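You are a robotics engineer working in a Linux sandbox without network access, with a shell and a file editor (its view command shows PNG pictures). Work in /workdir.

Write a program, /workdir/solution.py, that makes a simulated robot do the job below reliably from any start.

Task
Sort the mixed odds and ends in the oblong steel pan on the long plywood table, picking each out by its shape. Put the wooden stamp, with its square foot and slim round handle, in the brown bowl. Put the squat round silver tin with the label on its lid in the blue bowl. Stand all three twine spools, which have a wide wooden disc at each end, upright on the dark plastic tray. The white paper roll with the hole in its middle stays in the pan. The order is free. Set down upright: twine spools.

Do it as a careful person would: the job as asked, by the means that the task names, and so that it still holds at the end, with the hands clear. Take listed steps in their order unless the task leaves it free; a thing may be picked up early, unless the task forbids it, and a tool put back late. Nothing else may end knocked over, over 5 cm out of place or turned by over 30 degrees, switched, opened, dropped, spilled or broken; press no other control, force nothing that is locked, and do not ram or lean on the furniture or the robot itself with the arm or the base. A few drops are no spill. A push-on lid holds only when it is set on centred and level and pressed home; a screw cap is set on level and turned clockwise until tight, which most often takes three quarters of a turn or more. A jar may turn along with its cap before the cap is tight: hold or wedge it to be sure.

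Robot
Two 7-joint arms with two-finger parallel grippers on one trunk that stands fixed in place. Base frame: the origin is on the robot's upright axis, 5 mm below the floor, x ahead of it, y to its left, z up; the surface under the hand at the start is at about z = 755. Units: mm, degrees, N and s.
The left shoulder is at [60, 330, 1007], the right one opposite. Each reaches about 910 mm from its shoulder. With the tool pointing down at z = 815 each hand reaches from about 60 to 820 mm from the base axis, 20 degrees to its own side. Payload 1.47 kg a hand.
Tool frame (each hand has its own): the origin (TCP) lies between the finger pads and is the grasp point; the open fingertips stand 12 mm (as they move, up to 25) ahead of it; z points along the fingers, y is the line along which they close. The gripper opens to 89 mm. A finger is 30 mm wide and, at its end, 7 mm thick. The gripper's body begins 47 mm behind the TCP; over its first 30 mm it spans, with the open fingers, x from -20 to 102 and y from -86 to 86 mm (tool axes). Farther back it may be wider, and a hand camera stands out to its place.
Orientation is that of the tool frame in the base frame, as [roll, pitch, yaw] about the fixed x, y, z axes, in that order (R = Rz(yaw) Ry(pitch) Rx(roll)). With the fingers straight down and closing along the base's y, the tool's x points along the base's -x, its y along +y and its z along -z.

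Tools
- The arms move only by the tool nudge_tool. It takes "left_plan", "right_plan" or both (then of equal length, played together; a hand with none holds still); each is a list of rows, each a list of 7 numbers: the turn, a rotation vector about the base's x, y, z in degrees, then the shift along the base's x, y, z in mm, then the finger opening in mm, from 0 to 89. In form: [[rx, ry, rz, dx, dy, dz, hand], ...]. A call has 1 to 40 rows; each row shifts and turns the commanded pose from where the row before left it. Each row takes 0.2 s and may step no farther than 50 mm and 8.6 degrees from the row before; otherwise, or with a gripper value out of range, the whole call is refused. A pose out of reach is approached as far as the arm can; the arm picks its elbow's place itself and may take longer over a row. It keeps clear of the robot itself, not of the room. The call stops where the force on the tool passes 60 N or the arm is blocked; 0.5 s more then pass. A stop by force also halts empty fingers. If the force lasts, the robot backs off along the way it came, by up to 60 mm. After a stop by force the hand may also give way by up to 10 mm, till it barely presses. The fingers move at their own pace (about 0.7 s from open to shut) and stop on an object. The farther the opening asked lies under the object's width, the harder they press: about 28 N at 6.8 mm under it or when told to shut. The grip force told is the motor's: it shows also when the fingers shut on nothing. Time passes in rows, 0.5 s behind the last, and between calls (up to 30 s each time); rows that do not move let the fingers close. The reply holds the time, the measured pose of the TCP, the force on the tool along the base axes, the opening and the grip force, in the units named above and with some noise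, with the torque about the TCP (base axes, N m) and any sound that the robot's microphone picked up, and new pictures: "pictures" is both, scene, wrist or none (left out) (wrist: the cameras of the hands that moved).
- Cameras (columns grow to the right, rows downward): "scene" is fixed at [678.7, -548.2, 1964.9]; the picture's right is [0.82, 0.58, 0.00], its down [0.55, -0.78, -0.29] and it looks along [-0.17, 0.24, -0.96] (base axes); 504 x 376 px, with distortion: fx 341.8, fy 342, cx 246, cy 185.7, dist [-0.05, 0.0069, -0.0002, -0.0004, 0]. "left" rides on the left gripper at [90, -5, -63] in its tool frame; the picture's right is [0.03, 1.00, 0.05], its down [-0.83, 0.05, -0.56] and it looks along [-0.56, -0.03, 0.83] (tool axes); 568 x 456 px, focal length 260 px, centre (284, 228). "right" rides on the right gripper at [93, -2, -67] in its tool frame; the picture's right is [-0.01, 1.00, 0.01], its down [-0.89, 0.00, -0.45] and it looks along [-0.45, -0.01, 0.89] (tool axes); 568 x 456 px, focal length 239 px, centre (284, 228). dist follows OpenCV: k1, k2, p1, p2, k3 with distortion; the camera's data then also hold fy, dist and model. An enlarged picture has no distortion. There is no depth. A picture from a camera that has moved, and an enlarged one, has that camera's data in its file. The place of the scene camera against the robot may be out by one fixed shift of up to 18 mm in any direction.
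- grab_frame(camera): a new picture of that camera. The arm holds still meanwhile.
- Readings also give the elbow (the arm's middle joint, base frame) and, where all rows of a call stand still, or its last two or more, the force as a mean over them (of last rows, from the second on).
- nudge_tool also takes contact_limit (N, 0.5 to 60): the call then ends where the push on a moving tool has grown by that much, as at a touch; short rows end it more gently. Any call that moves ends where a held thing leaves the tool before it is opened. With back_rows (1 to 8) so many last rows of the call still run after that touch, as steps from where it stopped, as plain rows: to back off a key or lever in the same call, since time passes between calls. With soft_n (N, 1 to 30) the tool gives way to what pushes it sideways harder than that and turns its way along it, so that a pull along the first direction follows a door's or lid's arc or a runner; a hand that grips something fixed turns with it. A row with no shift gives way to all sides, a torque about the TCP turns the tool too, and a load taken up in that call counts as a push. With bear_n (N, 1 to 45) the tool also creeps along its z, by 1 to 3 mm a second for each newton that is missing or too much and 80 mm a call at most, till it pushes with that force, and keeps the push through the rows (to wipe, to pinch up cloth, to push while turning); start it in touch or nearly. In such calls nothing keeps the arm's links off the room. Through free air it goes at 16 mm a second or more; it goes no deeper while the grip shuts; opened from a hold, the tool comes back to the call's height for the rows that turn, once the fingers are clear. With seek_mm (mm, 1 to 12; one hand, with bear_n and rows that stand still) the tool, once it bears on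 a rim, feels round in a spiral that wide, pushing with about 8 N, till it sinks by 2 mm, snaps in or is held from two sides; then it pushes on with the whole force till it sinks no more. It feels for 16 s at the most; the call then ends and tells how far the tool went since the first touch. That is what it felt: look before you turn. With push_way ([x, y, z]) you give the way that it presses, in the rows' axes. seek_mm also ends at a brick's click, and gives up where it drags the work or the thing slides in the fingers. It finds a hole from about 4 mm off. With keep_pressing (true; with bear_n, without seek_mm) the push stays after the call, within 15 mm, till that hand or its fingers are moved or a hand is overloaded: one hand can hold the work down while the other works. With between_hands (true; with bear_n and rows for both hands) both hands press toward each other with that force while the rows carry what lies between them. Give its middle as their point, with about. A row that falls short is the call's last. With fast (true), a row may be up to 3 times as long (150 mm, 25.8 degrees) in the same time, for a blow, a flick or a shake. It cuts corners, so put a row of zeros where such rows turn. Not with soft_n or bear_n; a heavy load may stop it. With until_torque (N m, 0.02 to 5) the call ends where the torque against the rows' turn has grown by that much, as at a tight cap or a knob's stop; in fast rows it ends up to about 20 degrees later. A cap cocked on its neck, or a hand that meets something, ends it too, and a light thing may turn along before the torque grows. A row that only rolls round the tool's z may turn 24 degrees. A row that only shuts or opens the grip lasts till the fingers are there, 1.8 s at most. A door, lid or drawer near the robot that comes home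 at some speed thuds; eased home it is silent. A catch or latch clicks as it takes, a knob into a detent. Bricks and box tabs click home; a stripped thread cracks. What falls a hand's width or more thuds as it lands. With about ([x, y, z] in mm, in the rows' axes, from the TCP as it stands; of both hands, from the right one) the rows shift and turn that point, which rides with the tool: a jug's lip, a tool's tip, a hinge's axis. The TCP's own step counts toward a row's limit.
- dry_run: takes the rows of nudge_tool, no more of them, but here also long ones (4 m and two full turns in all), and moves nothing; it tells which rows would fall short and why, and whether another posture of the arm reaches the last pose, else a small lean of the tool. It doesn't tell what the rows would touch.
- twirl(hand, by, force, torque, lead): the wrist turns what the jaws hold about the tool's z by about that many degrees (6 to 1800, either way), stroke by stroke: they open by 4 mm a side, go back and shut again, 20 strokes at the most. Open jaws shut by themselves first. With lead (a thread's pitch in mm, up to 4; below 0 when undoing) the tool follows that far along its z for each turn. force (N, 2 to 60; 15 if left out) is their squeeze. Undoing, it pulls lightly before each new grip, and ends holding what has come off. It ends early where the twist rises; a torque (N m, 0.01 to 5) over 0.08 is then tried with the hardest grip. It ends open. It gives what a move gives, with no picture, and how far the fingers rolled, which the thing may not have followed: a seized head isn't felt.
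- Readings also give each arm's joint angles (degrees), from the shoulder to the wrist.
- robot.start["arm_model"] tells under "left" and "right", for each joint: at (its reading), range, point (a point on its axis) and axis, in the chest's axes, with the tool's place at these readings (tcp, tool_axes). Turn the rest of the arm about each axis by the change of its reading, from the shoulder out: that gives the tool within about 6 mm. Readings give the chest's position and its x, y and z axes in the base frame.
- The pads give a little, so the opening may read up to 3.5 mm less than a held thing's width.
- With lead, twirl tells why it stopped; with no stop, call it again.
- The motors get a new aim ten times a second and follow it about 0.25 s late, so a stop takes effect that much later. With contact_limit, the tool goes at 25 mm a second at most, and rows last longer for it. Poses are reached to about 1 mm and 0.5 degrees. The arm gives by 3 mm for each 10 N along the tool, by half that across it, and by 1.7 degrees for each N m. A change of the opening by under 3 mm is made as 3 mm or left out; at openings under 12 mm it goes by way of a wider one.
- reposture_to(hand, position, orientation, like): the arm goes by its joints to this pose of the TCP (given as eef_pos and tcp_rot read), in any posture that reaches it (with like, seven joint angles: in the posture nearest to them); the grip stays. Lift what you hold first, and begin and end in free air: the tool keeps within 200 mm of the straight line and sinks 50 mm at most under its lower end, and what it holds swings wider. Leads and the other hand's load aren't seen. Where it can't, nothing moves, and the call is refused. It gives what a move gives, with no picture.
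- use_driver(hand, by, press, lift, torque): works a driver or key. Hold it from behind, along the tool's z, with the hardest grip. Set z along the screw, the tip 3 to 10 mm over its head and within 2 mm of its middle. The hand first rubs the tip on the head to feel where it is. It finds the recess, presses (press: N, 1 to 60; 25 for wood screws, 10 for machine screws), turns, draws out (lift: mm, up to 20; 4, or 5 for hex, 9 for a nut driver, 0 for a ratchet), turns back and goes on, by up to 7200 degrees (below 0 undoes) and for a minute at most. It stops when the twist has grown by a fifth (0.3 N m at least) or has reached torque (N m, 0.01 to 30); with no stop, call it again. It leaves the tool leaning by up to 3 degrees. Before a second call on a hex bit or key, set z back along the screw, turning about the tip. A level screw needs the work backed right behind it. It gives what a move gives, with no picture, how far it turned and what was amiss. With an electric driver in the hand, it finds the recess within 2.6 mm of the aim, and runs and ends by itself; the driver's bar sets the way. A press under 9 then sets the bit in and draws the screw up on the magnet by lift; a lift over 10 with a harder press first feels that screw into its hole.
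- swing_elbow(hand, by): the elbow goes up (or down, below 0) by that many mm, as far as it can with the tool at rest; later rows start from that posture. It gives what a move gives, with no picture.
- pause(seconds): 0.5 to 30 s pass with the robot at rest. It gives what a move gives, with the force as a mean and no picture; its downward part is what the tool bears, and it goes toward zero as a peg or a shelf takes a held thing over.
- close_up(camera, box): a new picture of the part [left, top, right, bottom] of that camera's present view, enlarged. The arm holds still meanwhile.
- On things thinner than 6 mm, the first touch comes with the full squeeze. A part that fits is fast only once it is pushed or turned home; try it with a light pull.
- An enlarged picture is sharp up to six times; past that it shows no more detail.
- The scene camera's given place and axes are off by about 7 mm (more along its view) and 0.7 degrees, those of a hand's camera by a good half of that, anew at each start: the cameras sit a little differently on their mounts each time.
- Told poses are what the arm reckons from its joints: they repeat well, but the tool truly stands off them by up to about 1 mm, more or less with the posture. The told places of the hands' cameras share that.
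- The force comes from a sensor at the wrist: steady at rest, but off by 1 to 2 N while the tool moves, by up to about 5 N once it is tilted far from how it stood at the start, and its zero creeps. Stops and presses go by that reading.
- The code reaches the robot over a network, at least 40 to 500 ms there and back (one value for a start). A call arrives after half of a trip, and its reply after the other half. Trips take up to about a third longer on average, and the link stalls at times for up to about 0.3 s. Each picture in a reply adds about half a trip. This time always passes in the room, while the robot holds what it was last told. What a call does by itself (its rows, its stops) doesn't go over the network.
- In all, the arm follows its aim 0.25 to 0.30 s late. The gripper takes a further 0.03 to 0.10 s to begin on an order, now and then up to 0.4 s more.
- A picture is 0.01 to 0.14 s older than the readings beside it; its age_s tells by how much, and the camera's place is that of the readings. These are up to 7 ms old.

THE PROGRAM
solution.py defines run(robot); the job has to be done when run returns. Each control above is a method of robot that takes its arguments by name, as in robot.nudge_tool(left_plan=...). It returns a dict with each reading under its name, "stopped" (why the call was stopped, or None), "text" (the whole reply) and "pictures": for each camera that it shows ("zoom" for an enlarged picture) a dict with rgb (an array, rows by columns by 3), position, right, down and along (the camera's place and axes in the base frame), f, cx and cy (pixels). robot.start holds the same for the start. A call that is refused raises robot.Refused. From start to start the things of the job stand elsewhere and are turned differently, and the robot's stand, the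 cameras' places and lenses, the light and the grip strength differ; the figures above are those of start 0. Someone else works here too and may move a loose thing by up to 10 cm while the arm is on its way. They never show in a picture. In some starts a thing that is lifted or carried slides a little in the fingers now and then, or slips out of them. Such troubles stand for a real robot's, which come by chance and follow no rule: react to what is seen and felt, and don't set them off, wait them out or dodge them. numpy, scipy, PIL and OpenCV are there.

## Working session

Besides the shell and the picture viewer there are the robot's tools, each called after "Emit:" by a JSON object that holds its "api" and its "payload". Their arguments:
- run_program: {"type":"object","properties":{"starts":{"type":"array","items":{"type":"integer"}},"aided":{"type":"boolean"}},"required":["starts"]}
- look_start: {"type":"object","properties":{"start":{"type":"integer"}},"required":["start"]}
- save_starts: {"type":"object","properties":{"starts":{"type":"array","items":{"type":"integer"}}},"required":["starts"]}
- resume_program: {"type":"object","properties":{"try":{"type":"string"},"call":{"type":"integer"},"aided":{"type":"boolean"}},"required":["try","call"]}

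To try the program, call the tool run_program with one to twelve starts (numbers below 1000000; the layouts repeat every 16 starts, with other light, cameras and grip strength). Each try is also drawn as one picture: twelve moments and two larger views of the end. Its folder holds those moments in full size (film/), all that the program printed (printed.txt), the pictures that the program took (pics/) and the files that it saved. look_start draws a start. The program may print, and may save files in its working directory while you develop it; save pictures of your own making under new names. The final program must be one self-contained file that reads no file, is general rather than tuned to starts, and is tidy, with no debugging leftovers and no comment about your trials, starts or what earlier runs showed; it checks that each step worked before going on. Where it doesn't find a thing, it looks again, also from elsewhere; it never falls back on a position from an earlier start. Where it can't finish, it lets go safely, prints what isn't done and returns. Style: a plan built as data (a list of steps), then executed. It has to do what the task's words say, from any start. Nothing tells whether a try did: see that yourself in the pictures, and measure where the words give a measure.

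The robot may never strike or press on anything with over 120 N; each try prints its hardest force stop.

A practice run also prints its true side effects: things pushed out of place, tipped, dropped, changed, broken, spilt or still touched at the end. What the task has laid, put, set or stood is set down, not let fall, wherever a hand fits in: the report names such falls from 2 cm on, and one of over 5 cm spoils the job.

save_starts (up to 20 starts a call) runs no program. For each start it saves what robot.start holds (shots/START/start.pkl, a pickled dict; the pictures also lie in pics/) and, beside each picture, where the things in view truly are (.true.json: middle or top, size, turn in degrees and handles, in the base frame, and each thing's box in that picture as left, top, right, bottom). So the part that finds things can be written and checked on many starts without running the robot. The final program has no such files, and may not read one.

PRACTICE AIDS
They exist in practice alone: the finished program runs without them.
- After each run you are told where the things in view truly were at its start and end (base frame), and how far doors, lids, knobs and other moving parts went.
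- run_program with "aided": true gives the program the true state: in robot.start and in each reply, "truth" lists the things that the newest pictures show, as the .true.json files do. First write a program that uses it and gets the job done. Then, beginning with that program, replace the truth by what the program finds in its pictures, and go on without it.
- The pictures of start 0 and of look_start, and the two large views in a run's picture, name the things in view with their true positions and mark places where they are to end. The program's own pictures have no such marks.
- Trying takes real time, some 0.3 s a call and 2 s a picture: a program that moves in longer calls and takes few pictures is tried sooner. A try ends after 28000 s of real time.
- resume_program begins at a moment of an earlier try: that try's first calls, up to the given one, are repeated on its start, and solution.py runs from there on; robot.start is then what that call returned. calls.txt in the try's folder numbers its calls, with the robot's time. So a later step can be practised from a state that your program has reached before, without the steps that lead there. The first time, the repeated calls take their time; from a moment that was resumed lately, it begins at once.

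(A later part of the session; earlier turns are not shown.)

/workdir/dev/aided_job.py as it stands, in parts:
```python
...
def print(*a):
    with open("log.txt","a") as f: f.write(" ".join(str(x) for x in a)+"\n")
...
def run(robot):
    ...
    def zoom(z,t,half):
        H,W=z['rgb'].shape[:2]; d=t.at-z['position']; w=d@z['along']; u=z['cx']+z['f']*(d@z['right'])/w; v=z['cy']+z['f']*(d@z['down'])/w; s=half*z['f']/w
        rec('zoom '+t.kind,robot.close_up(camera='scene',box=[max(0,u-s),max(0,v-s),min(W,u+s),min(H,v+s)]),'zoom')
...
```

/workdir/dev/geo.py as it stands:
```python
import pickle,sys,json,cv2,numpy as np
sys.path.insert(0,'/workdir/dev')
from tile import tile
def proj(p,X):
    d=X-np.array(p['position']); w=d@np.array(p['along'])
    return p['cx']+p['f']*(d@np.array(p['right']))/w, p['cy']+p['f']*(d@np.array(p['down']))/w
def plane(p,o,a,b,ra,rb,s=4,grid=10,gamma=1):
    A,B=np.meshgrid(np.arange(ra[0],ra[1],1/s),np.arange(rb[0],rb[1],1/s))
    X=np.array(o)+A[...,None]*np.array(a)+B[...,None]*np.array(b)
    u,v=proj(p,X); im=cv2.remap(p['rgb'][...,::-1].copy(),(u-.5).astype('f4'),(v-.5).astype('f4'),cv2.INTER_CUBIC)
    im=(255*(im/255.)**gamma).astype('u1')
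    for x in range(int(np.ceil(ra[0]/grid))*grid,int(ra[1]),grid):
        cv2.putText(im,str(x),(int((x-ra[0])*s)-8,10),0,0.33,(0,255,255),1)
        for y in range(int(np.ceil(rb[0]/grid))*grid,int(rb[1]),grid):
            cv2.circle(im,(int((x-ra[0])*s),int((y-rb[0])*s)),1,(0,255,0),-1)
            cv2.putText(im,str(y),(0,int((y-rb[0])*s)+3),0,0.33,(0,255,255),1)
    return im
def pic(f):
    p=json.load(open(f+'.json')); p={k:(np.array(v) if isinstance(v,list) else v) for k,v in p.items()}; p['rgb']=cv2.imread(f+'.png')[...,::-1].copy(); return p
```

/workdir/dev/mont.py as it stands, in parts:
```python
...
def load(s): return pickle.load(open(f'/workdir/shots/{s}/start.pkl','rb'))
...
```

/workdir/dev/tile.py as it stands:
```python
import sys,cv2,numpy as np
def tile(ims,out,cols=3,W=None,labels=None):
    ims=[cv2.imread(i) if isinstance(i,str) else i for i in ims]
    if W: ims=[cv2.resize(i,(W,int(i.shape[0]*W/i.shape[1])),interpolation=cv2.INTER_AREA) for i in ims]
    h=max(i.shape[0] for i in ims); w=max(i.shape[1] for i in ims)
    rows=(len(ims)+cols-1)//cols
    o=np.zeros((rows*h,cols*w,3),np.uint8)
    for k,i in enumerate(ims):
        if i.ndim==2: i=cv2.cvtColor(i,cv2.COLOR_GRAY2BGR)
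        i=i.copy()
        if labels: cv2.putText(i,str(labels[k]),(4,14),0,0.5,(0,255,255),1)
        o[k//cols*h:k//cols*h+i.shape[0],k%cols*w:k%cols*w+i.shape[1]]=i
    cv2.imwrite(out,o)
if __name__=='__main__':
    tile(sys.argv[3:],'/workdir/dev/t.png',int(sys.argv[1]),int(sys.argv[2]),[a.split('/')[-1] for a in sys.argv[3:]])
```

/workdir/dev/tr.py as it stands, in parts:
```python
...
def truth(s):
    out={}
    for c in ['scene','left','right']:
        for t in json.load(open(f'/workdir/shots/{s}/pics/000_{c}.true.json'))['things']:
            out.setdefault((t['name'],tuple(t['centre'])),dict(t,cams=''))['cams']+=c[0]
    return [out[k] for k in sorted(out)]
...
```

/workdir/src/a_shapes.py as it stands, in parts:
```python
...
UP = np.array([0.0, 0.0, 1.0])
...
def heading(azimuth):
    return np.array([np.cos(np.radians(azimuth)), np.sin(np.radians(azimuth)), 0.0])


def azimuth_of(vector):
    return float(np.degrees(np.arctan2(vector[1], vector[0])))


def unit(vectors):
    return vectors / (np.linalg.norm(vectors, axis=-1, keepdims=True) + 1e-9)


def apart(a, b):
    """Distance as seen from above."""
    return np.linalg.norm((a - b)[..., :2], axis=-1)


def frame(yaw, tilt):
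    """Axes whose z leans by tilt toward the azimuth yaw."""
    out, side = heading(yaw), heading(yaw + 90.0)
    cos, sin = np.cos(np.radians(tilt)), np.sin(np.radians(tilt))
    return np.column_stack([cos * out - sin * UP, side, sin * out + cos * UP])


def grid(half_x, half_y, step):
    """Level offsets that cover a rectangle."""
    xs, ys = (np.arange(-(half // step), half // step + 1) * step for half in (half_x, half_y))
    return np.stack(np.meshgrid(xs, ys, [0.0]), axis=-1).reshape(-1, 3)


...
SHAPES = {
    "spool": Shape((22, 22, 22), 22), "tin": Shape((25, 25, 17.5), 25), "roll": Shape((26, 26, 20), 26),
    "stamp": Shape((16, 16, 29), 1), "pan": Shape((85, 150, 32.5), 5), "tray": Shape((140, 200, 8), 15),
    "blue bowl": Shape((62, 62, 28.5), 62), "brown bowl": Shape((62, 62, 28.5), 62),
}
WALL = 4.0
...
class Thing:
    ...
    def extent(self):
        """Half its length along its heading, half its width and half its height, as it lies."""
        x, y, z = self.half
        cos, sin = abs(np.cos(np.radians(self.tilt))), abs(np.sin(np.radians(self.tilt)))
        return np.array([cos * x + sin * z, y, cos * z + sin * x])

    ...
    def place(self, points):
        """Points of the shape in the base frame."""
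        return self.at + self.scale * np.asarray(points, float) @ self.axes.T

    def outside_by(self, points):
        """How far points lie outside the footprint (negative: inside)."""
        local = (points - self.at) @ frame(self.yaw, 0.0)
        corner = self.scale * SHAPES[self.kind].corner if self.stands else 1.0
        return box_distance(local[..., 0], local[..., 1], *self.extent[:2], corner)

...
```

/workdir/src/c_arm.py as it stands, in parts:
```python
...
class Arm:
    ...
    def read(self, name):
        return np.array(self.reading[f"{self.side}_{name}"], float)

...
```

```bash
cd /workdir; cat > dev/data.py <<'E'
import pickle,glob,numpy as np,cv2,sys,importlib.util
sys.path.insert(0,'/workdir/dev')
from tile import tile
NAMES={'twine spool':'spool','film tin':'tin','label roll':'roll','loyalty stamp':'stamp','steel pan':'pan','black serving tray':'tray','rice bowl':'blue bowl','curry bowl':'brown bowl'}
def runs(pat='00[89]*'):
    for f in sorted(glob.glob(f'/workdir/runs/{pat}/shots.pkl')): yield f.split('/')[-2],pickle.load(open(f,'rb'))
def lib():
    src=''.join(open(f).read() for f in sorted(glob.glob('/workdir/src/*.py')))
    open('/tmp/sol_lib.py','w').write(src)
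    spec=importlib.util.spec_from_file_location('sol_lib','/tmp/sol_lib.py'); m=importlib.util.module_from_spec(spec); sys.modules['sol_lib']=m; spec.loader.exec_module(m); return m
def bgr(p): return p['rgb'][...,::-1].copy()
E
python3 - <<'E'
import sys; sys.path.insert(0,'/workdir/dev')
from data import *
from geo import proj
ims=[]; C={}
for n,S in runs():
    if n[-2:] in('t2','t8','13','t7'):
        cal=[s for s in S if s['tag']=='cal']
        ims+=[cv2.resize(bgr(s['pic']),(330,255),interpolation=cv2.INTER_AREA) for s in [S[2],S[3],cal[0],cal[1],cal[-1]]]
    for s in S:
        if not s['side'] or not (s['tag']=='cal' or s['tag'].startswith('carry')): continue
        for t in s['truth']:
            k=NAMES[t['name']]; c=np.array(t['centre']); top=t['foot_top_z'][1]
            if (s['tag']=='cal')==(k.endswith('bowl') or k=='tray'): continue
            P={'spool':[[0,0,top]],'tin':[[0,0,top]],'stamp':[[0,0,top]],'roll':[[18,0,top],[-18,0,top],[0,18,top],[0,-18,top]],'pan':[[0,45,t['foot_top_z'][0]],[0,-45,t['foot_top_z'][0]],[0,0,t['foot_top_z'][0]]],'tray':[[0,0,top-12]]}.get(k,[[40*np.cos(a),40*np.sin(a),top-5] for a in np.arange(0,6.2,.5)])
            u,v=proj(s['pic'],np.array(P)+[c[0],c[1],0])
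            if u.min()<5 or u.max()>562 or v.min()<5 or v.max()>260: continue
            im=cv2.blur(s['pic']['rgb'],(3,3)); C.setdefault(k,[]).append(np.median(im[v.astype(int),u.astype(int)],axis=0))
tile(ims,'/workdir/dev/t.png',5)
for k,v in C.items():
    v=np.array(v,float); w=(v[:,0]-v[:,2])/(v[:,0]+v[:,2]+10); g=(v[:,0]-v[:,1])/(v[:,0]+v[:,1]+10)
    q=lambda x:np.round(np.percentile(x,[2,10,50,90,98]),2)
    print(k,len(v),'warm',q(w),'red',q(g),'V',q(v.mean(1)).astype(int))
E
```

```text
stamp 41 warm [0.23 0.28 0.38 0.42 0.48] red [0.04 0.11 0.13 0.18 0.18] V [ 84  89 106 122 148]
spool 115 warm [0.34 0.42 0.53 0.64 0.68] red [0.08 0.14 0.18 0.22 0.24] V [ 49  54  67  90 101]
roll 66 warm [-0.04 -0.02  0.05  0.08  0.09] red [-0.07 -0.01  0.01  0.05  0.05] V [137 153 175 201 226]
pan 72 warm [-0.04 -0.01  0.06  0.11  0.15] red [-0.07 -0.01  0.01  0.05  0.06] V [ 77  81 102 126 153]
tin 52 warm [-0.    0.03  0.1   0.13  0.14] red [-0.06  0.    0.03  0.06  0.06] V [ 71  96 140 164 181]
brown bowl 9 warm [0.58 0.62 0.71 0.76 0.82] red [0.14 0.19 0.24 0.28 0.28] V [29 29 33 35 35]
tray 20 warm [0.02 0.06 0.17 0.25 0.31] red [-0.03  0.01  0.08  0.12  0.13] V [17 18 22 30 32]
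blue bowl 10 warm [-0.49 -0.49 -0.4  -0.33 -0.32] red [-0.37 -0.32 -0.27 -0.21 -0.21] V [38 38 41 51 66]
```

View /workdir/dev/t.png

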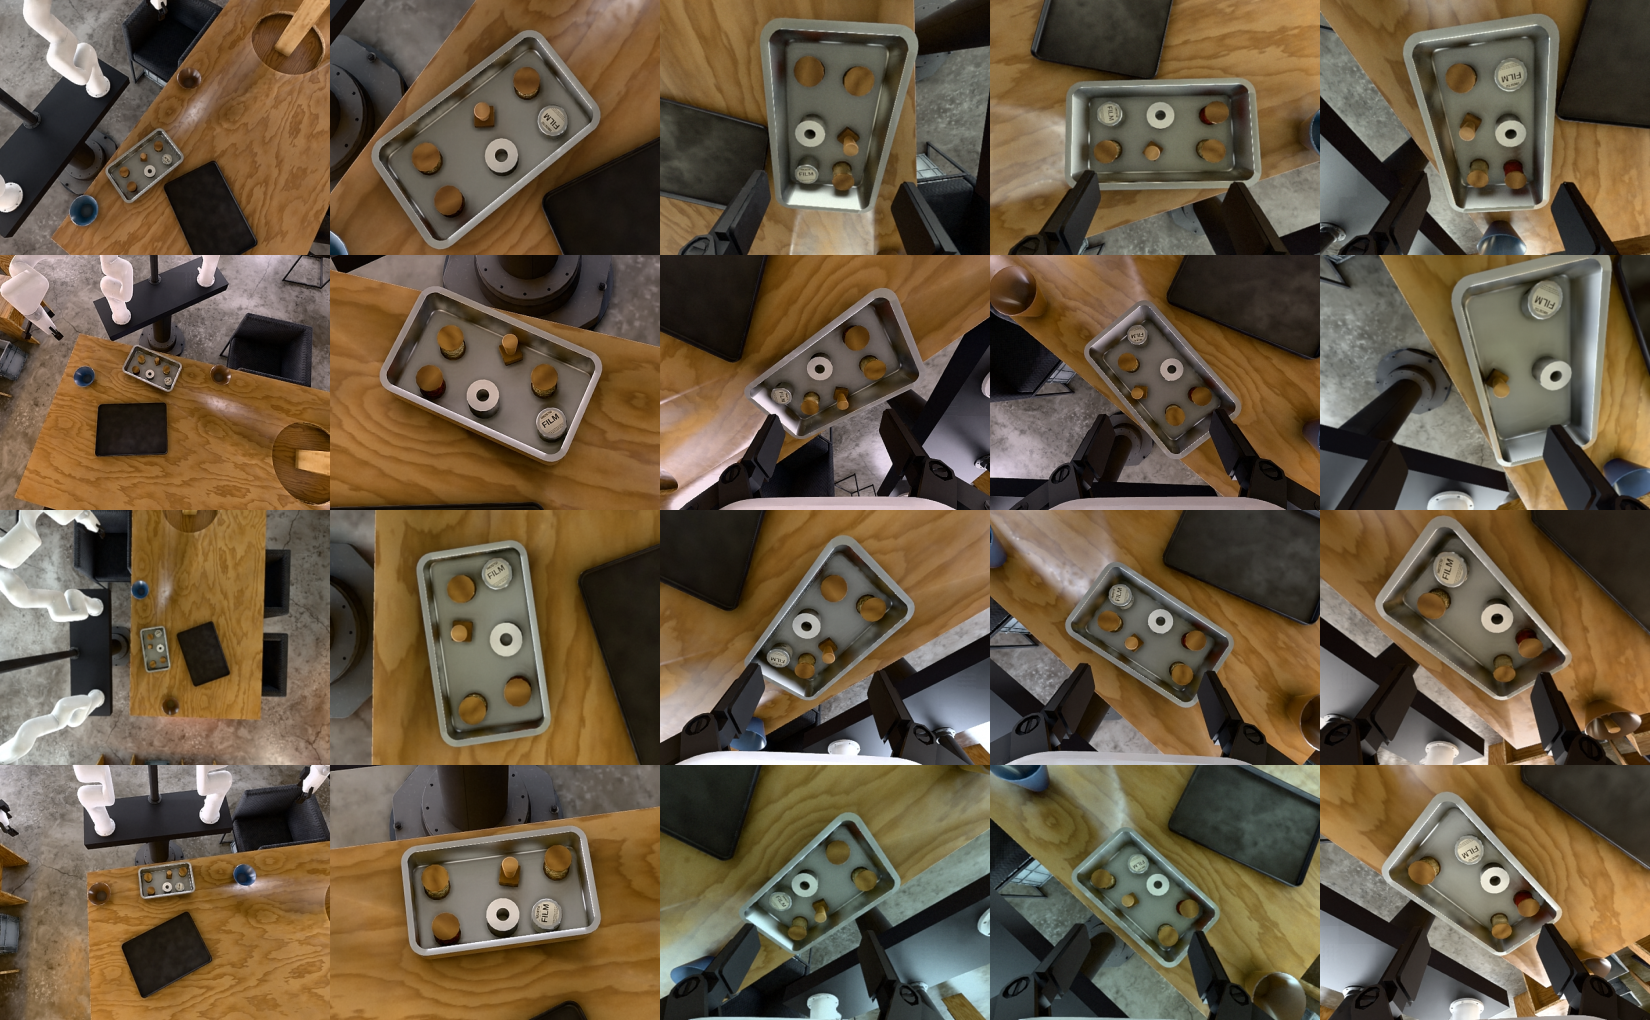

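```bash
cd /workdir/src; cat > b_vision.py <<'E'

# ---------------------------------------------------------------- how the shapes look

# A solid section between two heights, with its radius (or half side) at each of them.
Part = namedtuple("Part", "low high low_radius high_radius square", defaults=[False])
# A level loop round the axis; a circle unless half_y and corner are given.
Loop = namedtuple("Loop", "z half_x half_y corner", defaults=[None, None])
# The solid parts, the edges as (loop, weight) and the colours as (loop, colour).
Look = namedtuple("Look", "parts edges colours")


def bowl_look(colour):
    return Look([], [(Loop(28, 61), 1.0)],
                [(Loop(20, 51), colour), (Loop(5, 40), colour), (Loop(-10, 32), colour)])


LOOKS = {
    "spool": Look([Part(-22, -18, 22, 22), Part(-18, 18, 19, 19), Part(18, 22, 22, 22)],
                  [(Loop(z, 21.7), weight) for z, weight in ((-22, 1), (-18, 0.4), (18, 0.4), (22, 1))],
                  [(Loop(z, radius), "wood") for z, radius in ((-22, 8), (-22, 17), (22, 8), (22, 17))]
                  + [(Loop(z, 19), "twine") for z in (-10, 0, 10)]),
    "tin": Look([Part(-16, 16, 25, 25), Part(16, 17.5, 25, 23)],
                [(Loop(-16, 24.8), 0.7), (Loop(16, 24.8), 0.7), (Loop(17.5, 21), 1)],
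                [(Loop(z, radius), "silver") for z, radius in
                 ((17.5, 6), (17.5, 16), (-16, 6), (-16, 16), (0, 25))]),
    "roll": Look([Part(-20, 20, 26, 26)],
                 [(Loop(z, radius), weight) for z in (-20, 20) for radius, weight in ((25.8, 1), (10, 2))],
                 [(Loop(z, radius), colour) for z in (-20, 20)
                  for radius, colour in ((5, "shade"), (18, "silver"))] + [(Loop(0, 26), "silver")]),
    "stamp": Look([Part(-29, -11, 16, 16, True), Part(-11, 29, 8.5, 12.3)],
                  [(Loop(-29, 15.5, 15.5, 1), 0.5), (Loop(-11, 15.7, 15.7, 1), 0.7), (Loop(29, 12), 1.5)],
                  [(Loop(29, 7), "wood"), (Loop(15, 11), "wood"), (Loop(0, 9.6), "wood"),
                   (Loop(-11, 12.5, 12.5, 1), "wood"), (Loop(-18, 16, 16, 1), "wood")]),
    "pan": Look([], [(Loop(32.5, 91.7, 156.7, 26), 1), (Loop(32.5, 81, 146, 18), 0.6)],
                [(Loop(32.5, 86.5, 151.5, 22), "silver"), (Loop(32.5, 65, 130, 20), "silver"),
                 (Loop(32.5, 102, 167, 35), "wood")]),
    "tray": Look([], [(Loop(4, 140, 200, 15), 1)],
                 [(Loop(4, 125, 185, 15), "dark"), (Loop(0, 70, 120, 15), "dark"),
                  (Loop(0, 158, 218, 30), "wood")]),
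    "blue bowl": bowl_look("blue"),
    "brown bowl": bowl_look("brown"),
}

# What shows of a shape from one side, in the shape's own frame.
Sketch = namedtuple("Sketch", "points tangents weights patches colours")


@lru_cache(maxsize=None)
def loop_points(loop, count):
    """Evenly spaced points of a loop, their tangents and their spacing."""
    half = np.array([loop.half_x, loop.half_y or loop.half_x])
    corner = loop.corner or loop.half_x
    angles = np.radians(np.arange(1, 363, 2))
    rays = np.column_stack([np.cos(angles), np.sin(angles)])
    line = np.column_stack([np.sign(rays) * (half - corner) + corner * rays, np.full(len(rays), loop.z)])
    run = np.concatenate([[0], np.cumsum(np.linalg.norm(np.diff(line, axis=0), axis=1))])
    stops = (np.arange(count) + 0.5) * run[-1] / count
    behind, ahead = (np.column_stack([np.interp(stops + lead, run, axis) for axis in line.T])
                     for lead in (-0.1, 0.1))
    return (behind + ahead) / 2, unit(ahead - behind), run[-1] / count


def in_sight(parts, points, eye):
    """Which points of a shape its own parts do not hide from the eye."""
    probes = points[:, None] + unit(eye - points)[:, None] * np.arange(1.0, 70.0, 1.5)[:, None]
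    hidden = np.zeros(len(points), bool)
    for part in parts:
        share = (probes[..., 2] - part.low) / (part.high - part.low)
        radius = part.low_radius + share * (part.high_radius - part.low_radius)
        off_axis = np.linalg.norm(probes[..., :2], ord=np.inf if part.square else 2, axis=-1)
        within = (probes[..., 2] > part.low + 0.2) & (probes[..., 2] < part.high - 0.2)
        hidden |= (within & (off_axis < radius - 0.7)).any(axis=1)
    return ~hidden


def sketch_of(thing, eye):
    look = LOOKS[thing.kind]
    eye = (eye - thing.at) @ thing.axes / thing.scale
    edges = []
    for loop, weight in look.edges:
        points, tangents, spacing = loop_points(loop, 36 if look.parts else 90)
        edges.append((points, tangents, np.full(len(points), weight * spacing)))
    for part in look.parts:
        off_axis = np.hypot(eye[0], eye[1])
        graze = np.degrees(np.arccos(min(1.0, part.low_radius / (off_axis + 1e-9))))
        for azimuth in (45, 135, 225, 315) if part.square else azimuth_of(eye) + np.array([-graze, graze]):
            out = heading(azimuth) * (np.sqrt(2) if part.square else 1.0)
            low, high = part.low_radius * out + part.low * UP, part.high_radius * out + part.high * UP
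            count = int((part.high - part.low) // 5) if graze > 0 else 0
            points = low + (np.arange(count)[:, None] + 0.5) / max(count, 1) * (high - low)
            edges.append((points, np.tile(unit(high - low), (count, 1)), np.full(count, 5.0)))
    points, tangents, weights = (np.concatenate(column) for column in zip(*edges))
    weights = weights * np.linalg.norm(np.cross(tangents, unit(eye - points)), axis=1)
    if look.parts:
        # Edges close to the ground are blurred by the thing's shadow.
        weights = weights * np.interp(thing.place(points)[:, 2] - thing.bottom, (0, 25), (0.35, 1.0))
    count = 10 if look.parts else 20
    patches = np.concatenate([loop_points(loop, count)[0] for loop, _ in look.colours])
    colours = np.repeat([colour for _, colour in look.colours], count)
    seen, shown = in_sight(look.parts, points, eye), in_sight(look.parts, patches, eye)
    return Sketch(points[seen], tangents[seen], weights[seen], patches[shown], colours[shown])


# ---------------------------------------------------------------- pictures

def ramp(values, zero, one):
    return np.clip((values - zero) / (one - zero), 0.0, 1.0)


def sample(image, pixels):
    """The image's values at a table of (column, row) positions."""
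    return cv2.remap(image, (pixels - 0.5).astype(np.float32), None, cv2.INTER_LINEAR)


class View:
    """A picture together with the place and lens of the camera that took it."""

    def __init__(self, camera, picture, fix):
        self.camera = camera
        self.rgb = np.asarray(picture["rgb"], np.float32)
        self.focal, self.centre = picture["f"], np.array([picture["cx"], picture["cy"]])
        self.told_eye = np.array(picture["position"], float)
        self.told_axes = np.column_stack([picture[name] for name in ("right", "down", "along")])
        self.eye, self.axes = self.mounted(fix)
        self.free = np.zeros(self.rgb.shape[:2], np.float32)
        self.free[3:-3, 3:-3] = 1.0
        self.colours = self.colour_maps()
        self.edge_maps = {}

    def mounted(self, fix):
        """The camera's place and axes after a correction: a shift and a turn in its own axes."""
        turn = Rotation.from_rotvec(fix[3:], degrees=True).as_matrix()
        return self.told_eye + self.told_axes @ fix[:3], self.told_axes @ turn

    def project(self, points, fix=None):
        eye, axes = (self.eye, self.axes) if fix is None else self.mounted(fix)
        local = (points - eye) @ axes
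        return self.centre + self.focal * local[..., :2] / np.maximum(local[..., 2:], 5.0)

    def pixels_per_mm(self, point):
        return self.focal / max((point - self.eye) @ self.axes[:, 2], 50.0)

    def blank(self, points, margin=6.0):
        """Leaves out the part of the picture that a convex body covers."""
        hull = cv2.convexHull(np.clip(self.project(points), -5000, 5000).astype(np.int32))
        cv2.fillConvexPoly(self.free, hull, 0.0)
        cv2.polylines(self.free, [hull], True, 0.0, int(2 * margin * self.pixels_per_mm(points[0])) + 1)

    def colour_maps(self):
        """For each colour name, how well each pixel fits it."""
        smooth = cv2.GaussianBlur(self.rgb, (0, 0), 1.0)
        red, blue, value = smooth[..., 0], smooth[..., 2], smooth.mean(axis=2)
        warmth = (red - blue) / (red + blue + 10.0)
        wood = ramp(warmth, 0.14, 0.26)
        plain = ramp(np.abs(warmth - 0.05), 0.26, 0.15)
        light = value / max(np.average(value, weights=wood + 1e-6), 1.0)
        maps = {"wood": wood * ramp(light, 0.25, 0.4), "twine": ramp(warmth, 0.08, 0.22),
                "silver": plain * ramp(light, 0.4, 0.65), "shade": ramp(light, 1.4, 0.9),
                "dark": ramp(light, 0.85, 0.55) * ramp(warmth, 0.5, 0.35),
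                "blue": ramp(warmth, -0.06, -0.18), "brown": wood * ramp(light, 1.05, 0.8)}
        return {name: image.astype(np.float32) for name, image in maps.items()}

    def edge_map(self, blur):
        """Cosine and sine of twice the edges' direction, scaled to near 1 on any clear edge."""
        level = int(round(2 * np.log2(max(blur, 1.0))))
        if level not in self.edge_maps:
            sigma = 2 ** (level / 2)
            red, green, blue = np.moveaxis(np.sqrt(self.rgb + 8.0), 2, 0)
            channels = np.dstack([(red + green + blue) / 3, 0.8 * (red - blue), red - green])
            smooth = cv2.GaussianBlur(channels, (0, 0), sigma)
            dx, dy = (cv2.Sobel(smooth, cv2.CV_32F, *order, scale=sigma / 8) for order in ((1, 0), (0, 1)))
            xx, xy, yy = (dx * dx).sum(axis=2), (dx * dy).sum(axis=2), (dy * dy).sum(axis=2)
            strength = np.sqrt(xx + yy) + 1e-6
            peak = cv2.dilate(strength, np.ones((2 * int(2 * sigma) + 1,) * 2, np.uint8))
            self.edge_maps[level] = np.dstack([xx - yy, 2 * xy]) / (strength * np.hypot(peak, 0.12))[..., None]
        return self.edge_maps[level]

    def shows(self, points, pixels, walls):
        """1 where points are in the picture and not behind the hand or a holder's wall."""
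        shown = sample(self.free, pixels)
        for holder in walls:
            share = np.maximum(holder.top - points[..., 2:], 0) / (self.eye[2] - points[..., 2:])
            passing = holder.outside_by(points + share * (self.eye - points))
            inside = holder.outside_by(points) < 0
            shown = shown * ((share[..., 0] == 0) | np.where(inside, passing < -WALL, passing > WALL))
        return shown

    def rate(self, sketch, places, axes, blur_mm, walls=()):
        """How well the sketch fits the picture at each of many places, from 0 to 1."""
        turn = np.swapaxes(axes, -1, -2)
        points = places[:, None] + sketch.points @ turn
        pixels = self.project(points)
        along = unit(self.project(points + sketch.tangents @ turn) - pixels)
        edges = sample(self.edge_map(blur_mm * self.pixels_per_mm(places.mean(axis=0))), pixels)
        match = (edges[..., 0] * (along[..., 1] ** 2 - along[..., 0] ** 2)
                 - 2 * edges[..., 1] * along[..., 0] * along[..., 1])
        weights = sketch.weights * self.shows(points, pixels, walls)
        seen = weights.sum(axis=1)
        outline = (match * weights).sum(axis=1) / np.maximum(seen, 0.4 * sketch.weights.sum())
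        return outline * self.rate_colours(sketch, places, axes, walls)

    def rate_colours(self, sketch, places, axes, walls=()):
        points = places[:, None] + sketch.patches @ np.swapaxes(axes, -1, -2)
        pixels = self.project(points)
        fits = np.zeros(pixels.shape[:2])
        for colour in set(sketch.colours):
            which = sketch.colours == colour
            fits[:, which] = sample(self.colours[colour], pixels[:, which])
        shown = self.shows(points, pixels, walls)
        return (fits * shown).sum(axis=1) / np.maximum(shown.sum(axis=1), 0.3 * len(sketch.patches))


# ---------------------------------------------------------------- fitting shapes to pictures

def refine(views, thing, step, walls=(), free=("x", "y", "yaw", "scale")):
    """Climbs to the best fit near a guess, in ever finer steps."""
    names = ("x", "y", "z", "yaw", "tilt", "scale")
    round_about = SHAPES[thing.kind].corner == SHAPES[thing.kind].half[0]
    if round_about and thing.tilt % 180 == 0 and "tilt" not in free:
        free = [name for name in free if name != "yaw"]
    size = thing.half.max()
    moves = np.array(list(product(*[(0, -1, 1) if name in free else (0,) for name in names])))
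    moves = moves * [1, 1, 1, np.degrees(1 / size), np.degrees(1 / size), 0.5 / size]
    state = np.array([*thing.at, thing.yaw, thing.tilt, thing.scale])
    first_scale = thing.scale
    while step > 0.15:
        sketches = [sketch_of(thing, view.eye) for view in views]
        for _ in range(6):
            states = state + step * moves
            axes = Rotation.from_euler("ZY", states[:, 3:5], degrees=True).as_matrix() * states[:, 5, None, None]
            scores = np.mean([view.rate(sketch, states[:, :3], axes, 0.7 * step, walls)
                              for view, sketch in zip(views, sketches)], axis=0)
            scores -= 2.0 * (states[:, 5] - first_scale) ** 2 + 3.0 * np.maximum(abs(states[:, 5] - 1) - 0.12, 0)
            best = int(scores.argmax())
            state = states[best]
            if best == 0:
                break
        thing = Thing(thing.kind, state[:3], *state[3:], score=scores[best])
        step /= 2.0
    return thing


def search(views, guesses, offsets, step, walls=(), keep=1):
    """Tries each guess at each offset and refines the best few that lie apart; best first."""
    trials = []
    for guess in guesses:
        sketches = [sketch_of(guess, view.eye) for view in views]
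        places, axes = guess.at + offsets, guess.axes * guess.scale
        if len(places) > 100:
            colours = np.mean([view.rate_colours(sketch, places, axes, walls)
                               for view, sketch in zip(views, sketches)], axis=0)
            places = places[colours >= max(0.4, 0.75 * colours.max())]
        if len(places):
            scores = np.mean([view.rate(sketch, places, axes, 0.6 * step, walls)
                              for view, sketch in zip(views, sketches)], axis=0)
            for _ in range(keep):
                best = int(scores.argmax())
                trials.append(replace(guess, at=places[best], score=scores[best]))
                scores[apart(places, places[best]) < guess.half.min()] = 0.0
    leaders = []
    for trial in sorted(trials, key=lambda trial: -trial.score):
        near = [other for other in leaders if apart(other.at, trial.at) < trial.half.min()]
        if trial.score > 0.12 and len(near) < 2 and len(leaders) < 2 * keep:
            leaders.append(trial)
    return sorted((refine(views, leader, 0.7 * step, walls) for leader in leaders),
                  key=lambda thing: -thing.score)


def resting(kind, point, yaw=0.0, tilt=0.0):
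    """A thing of its usual size that rests on a point."""
    thing = Thing(kind, np.array(point, float), yaw, tilt)
    return replace(thing, at=thing.at + thing.extent[2] * UP)


def settle(thing, eye, floor):
    """The thing slid and scaled along the line of sight until it rests on the floor."""
    factor = (eye[2] - floor) / (eye[2] - thing.bottom)
    return replace(thing, at=eye + factor * (thing.at - eye), scale=factor * thing.scale)


def landmarks(thing):
    """The points of a fitted shape that one picture pins down best."""
    x, y, z = SHAPES[thing.kind].half
    if thing.kind == "pan":
        return thing.place([(0, -y, z), (0, y, z)])
    return thing.place([(0, 0, z * np.sign(thing.axes[2, 2]) if thing.stands else 0)])


def adjust(sightings, points, fixes):
    """Finds the cameras' mounting errors and the landmarks' places from many sightings.

    Each sighting is (view, landmark numbers, pixels). Returns the fixes, the points and how
    far the sightings still miss, in mm.
    """
    cameras = sorted({view.camera for view, _, _ in sightings})
    spreads = np.array([[12.0] * 3 + [0.7] * 3 if camera == "scene" else [3.0] * 3 + [0.4] * 3
                        for camera in cameras])

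    def unpack(values):
        return (dict(zip(cameras, values[:spreads.size].reshape(-1, 6))),
                values[spreads.size:].reshape(-1, 3))

    def misses(values):
        found, places = unpack(values)
        return np.concatenate([(view.project(places[numbers], found[view.camera]) - pixels).ravel()
                               / view.pixels_per_mm(points[numbers].mean(axis=0))
                               for view, numbers, pixels in sightings])

    def residuals(values):
        miss = misses(values) / 0.5
        return np.concatenate([np.sign(miss) * np.sqrt(2 * np.log1p(miss ** 2 / 2)),
                               values[:spreads.size] / spreads.ravel(),
                               (values[spreads.size:] - points.ravel()) / 100.0])

    first = np.concatenate([fixes[camera] for camera in cameras] + [points.ravel()])
    rough = least_squares(lambda values: np.concatenate([misses(values), residuals(values)[-len(first):]]),
                          first, loss="soft_l1").x
    values = least_squares(residuals, rough).x
    return (*unpack(values), float(np.median(np.abs(misses(values)))))

E
cat > ../dev/t_hold.py <<'E'
from data import *
import time
m=lib(); from tr import truth
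Z=np.zeros(6)
def find(view,kind,z=755):
    yaws=range(0,180,10) if kind in('pan','tray') else [0]
    step=20 if kind=='tray' else 14 if kind=='pan' else 9
    return m.search([view],[m.resting(kind,[650,0,z],y) for y in yaws],m.grid(500,950,step),step,keep=3)
for s in range(20):
    p=pickle.load(open(f'/workdir/shots/{s}/start.pkl','rb'))['pictures']['scene']
    K=np.array([[p['f'],0,p['cx']],[0,p['fy'],p['cy']],[0,0,1]]); p['rgb']=cv2.undistort(p['rgb'],K,p['dist'])
    v=m.View('scene',p,Z); T={NAMES[t['name']]:t for t in truth(s)}; o=[]; t0=time.time()
    for k in m.HOLDERS:
        F=find(v,k); b=F[0]; other=[f.score for f in F if m.apart(f.at,b.at)>40]+[0]
        o.append(f"{k[:5]} {m.apart(b.at,np.array(T[k]['centre'])):3.0f} {b.score:.2f}/{max(other):.2f} s{b.scale/(T[k]['size'][1]/300 if k=='pan' else 1):.2f}"+(f" y{(b.yaw-T[k]['yaw']+90)%180-90:4.1f}" if k in('pan','tray') else ''))
    print(s,' | '.join(o),round(time.time()-t0,1))
E
cd ../dev; python3 t_hold.py
```

```text
0 tray   6 0.92/0.43 s1.01 y 0.0 | pan   6 0.74/0.28 s1.02 y 0.4 | blue   12 0.90/0.00 s1.00 | brown   2 0.63/0.51 s0.98 2.4
1 tray  12 0.92/0.48 s1.00 y-0.6 | pan  12 0.73/0.23 s1.01 y 0.1 | blue   15 0.81/0.39 s1.02 | brown   5 0.69/0.31 s0.92 2.2
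2 tray  10 0.92/0.44 s0.99 y-0.9 | pan   5 0.58/0.37 s1.00 y-0.5 | blue    8 0.85/0.00 s0.98 | brown   8 0.57/0.34 s0.97 2.3
3 tray   4 0.93/0.46 s1.00 y 0.4 | pan   5 0.70/0.31 s1.01 y 0.3 | blue    5 0.91/0.31 s1.00 | brown   5 0.63/0.33 s1.02 2.0
4 tray  10 0.91/0.00 s1.02 y-0.3 | pan   8 0.63/0.33 s1.03 y-0.1 | blue    2 0.86/0.00 s1.03 | brown  14 0.60/0.35 s1.00 1.8
5 tray  16 0.91/0.43 s1.00 y 0.1 | pan  18 0.64/0.33 s1.01 y-0.1 | blue   18 0.82/0.00 s0.99 | brown  25 0.61/0.39 s0.95 2.1
6 tray   3 0.91/0.48 s0.99 y-0.2 | pan   4 0.76/0.22 s1.00 y-0.0 | blue    6 0.78/0.17 s0.96 | brown   1 0.63/0.26 s0.88 2.1
7 tray  19 0.90/0.00 s1.00 y-1.1 | pan  18 0.72/0.27 s1.03 y-0.8 | blue    7 0.82/0.00 s0.98 | brown  30 0.62/0.48 s0.93 2.3
8 tray  16 0.88/0.00 s1.00 y 0.4 | pan  12 0.73/0.33 s1.01 y 0.3 | blue   11 0.78/0.00 s1.01 | brown  12 0.65/0.30 s0.93 2.2
9 tray  13 0.87/0.00 s0.99 y 0.8 | pan  10 0.71/0.27 s1.01 y 0.7 | blue   15 0.89/0.00 s0.98 | brown  17 0.42/0.33 s0.98 2.0
10 tray  20 0.94/0.00 s1.00 y 0.0 | pan  20 0.67/0.32 s1.02 y 0.3 | blue   19 0.90/0.31 s1.01 | brown  15 0.59/0.34 s1.00 2.1
11 tray  22 0.92/0.00 s1.02 y-0.7 | pan  20 0.56/0.23 s1.03 y 0.3 | blue   13 0.76/0.24 s1.01 | brown  36 0.46/0.31 s1.00 2.4
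12 tray  19 0.90/0.30 s1.01 y 0.1 | pan  15 0.71/0.38 s1.02 y 0.2 | blue   15 0.70/0.00 s0.99 | brown  20 0.55/0.33 s1.00 2.1
13 tray  20 0.92/0.00 s1.00 y-0.3 | pan  22 0.70/0.27 s1.01 y 0.4 | blue  1085 0.38/0.29 s1.06 | brown  20 0.59/0.41 s0.97 1.8
14 tray  25 0.92/0.41 s0.99 y-0.9 | pan  24 0.52/0.34 s1.00 y 0.8 | blue   28 0.72/0.18 s0.94 | brown  23 0.54/0.45 s0.89 2.0
15 tray  13 0.86/0.00 s1.01 y-1.2 | pan  14 0.71/0.28 s1.02 y-0.9 | blue   10 0.78/0.00 s1.00 | brown  27 0.49/0.27 s0.97 2.1
16 tray   7 0.94/0.00 s1.00 y-1.0 | pan   4 0.81/0.35 s1.02 y-0.7 | blue    8 0.88/0.19 s0.99 | brown  10 0.60/0.00 s0.98 1.9
17 tray  28 0.91/0.00 s1.01 y-0.4 | pan  33 0.69/0.27 s1.03 y-0.3 | blue   29 0.75/0.25 s1.03 | brown  42 0.55/0.32 s0.93 2.1
18 tray   8 0.93/0.00 s0.99 y-0.5 | pan   7 0.69/0.36 s1.01 y 0.4 | blue    6 0.91/0.00 s0.99 | brown   5 0.55/0.35 s0.98 2.0
19 tray   8 0.91/0.00 s1.00 y 0.1 | pan   9 0.76/0.50 s1.01 y-0.1 | blue    7 0.91/0.00 s0.99 | brown   9 0.53/0.24 s0.97 1.7
```

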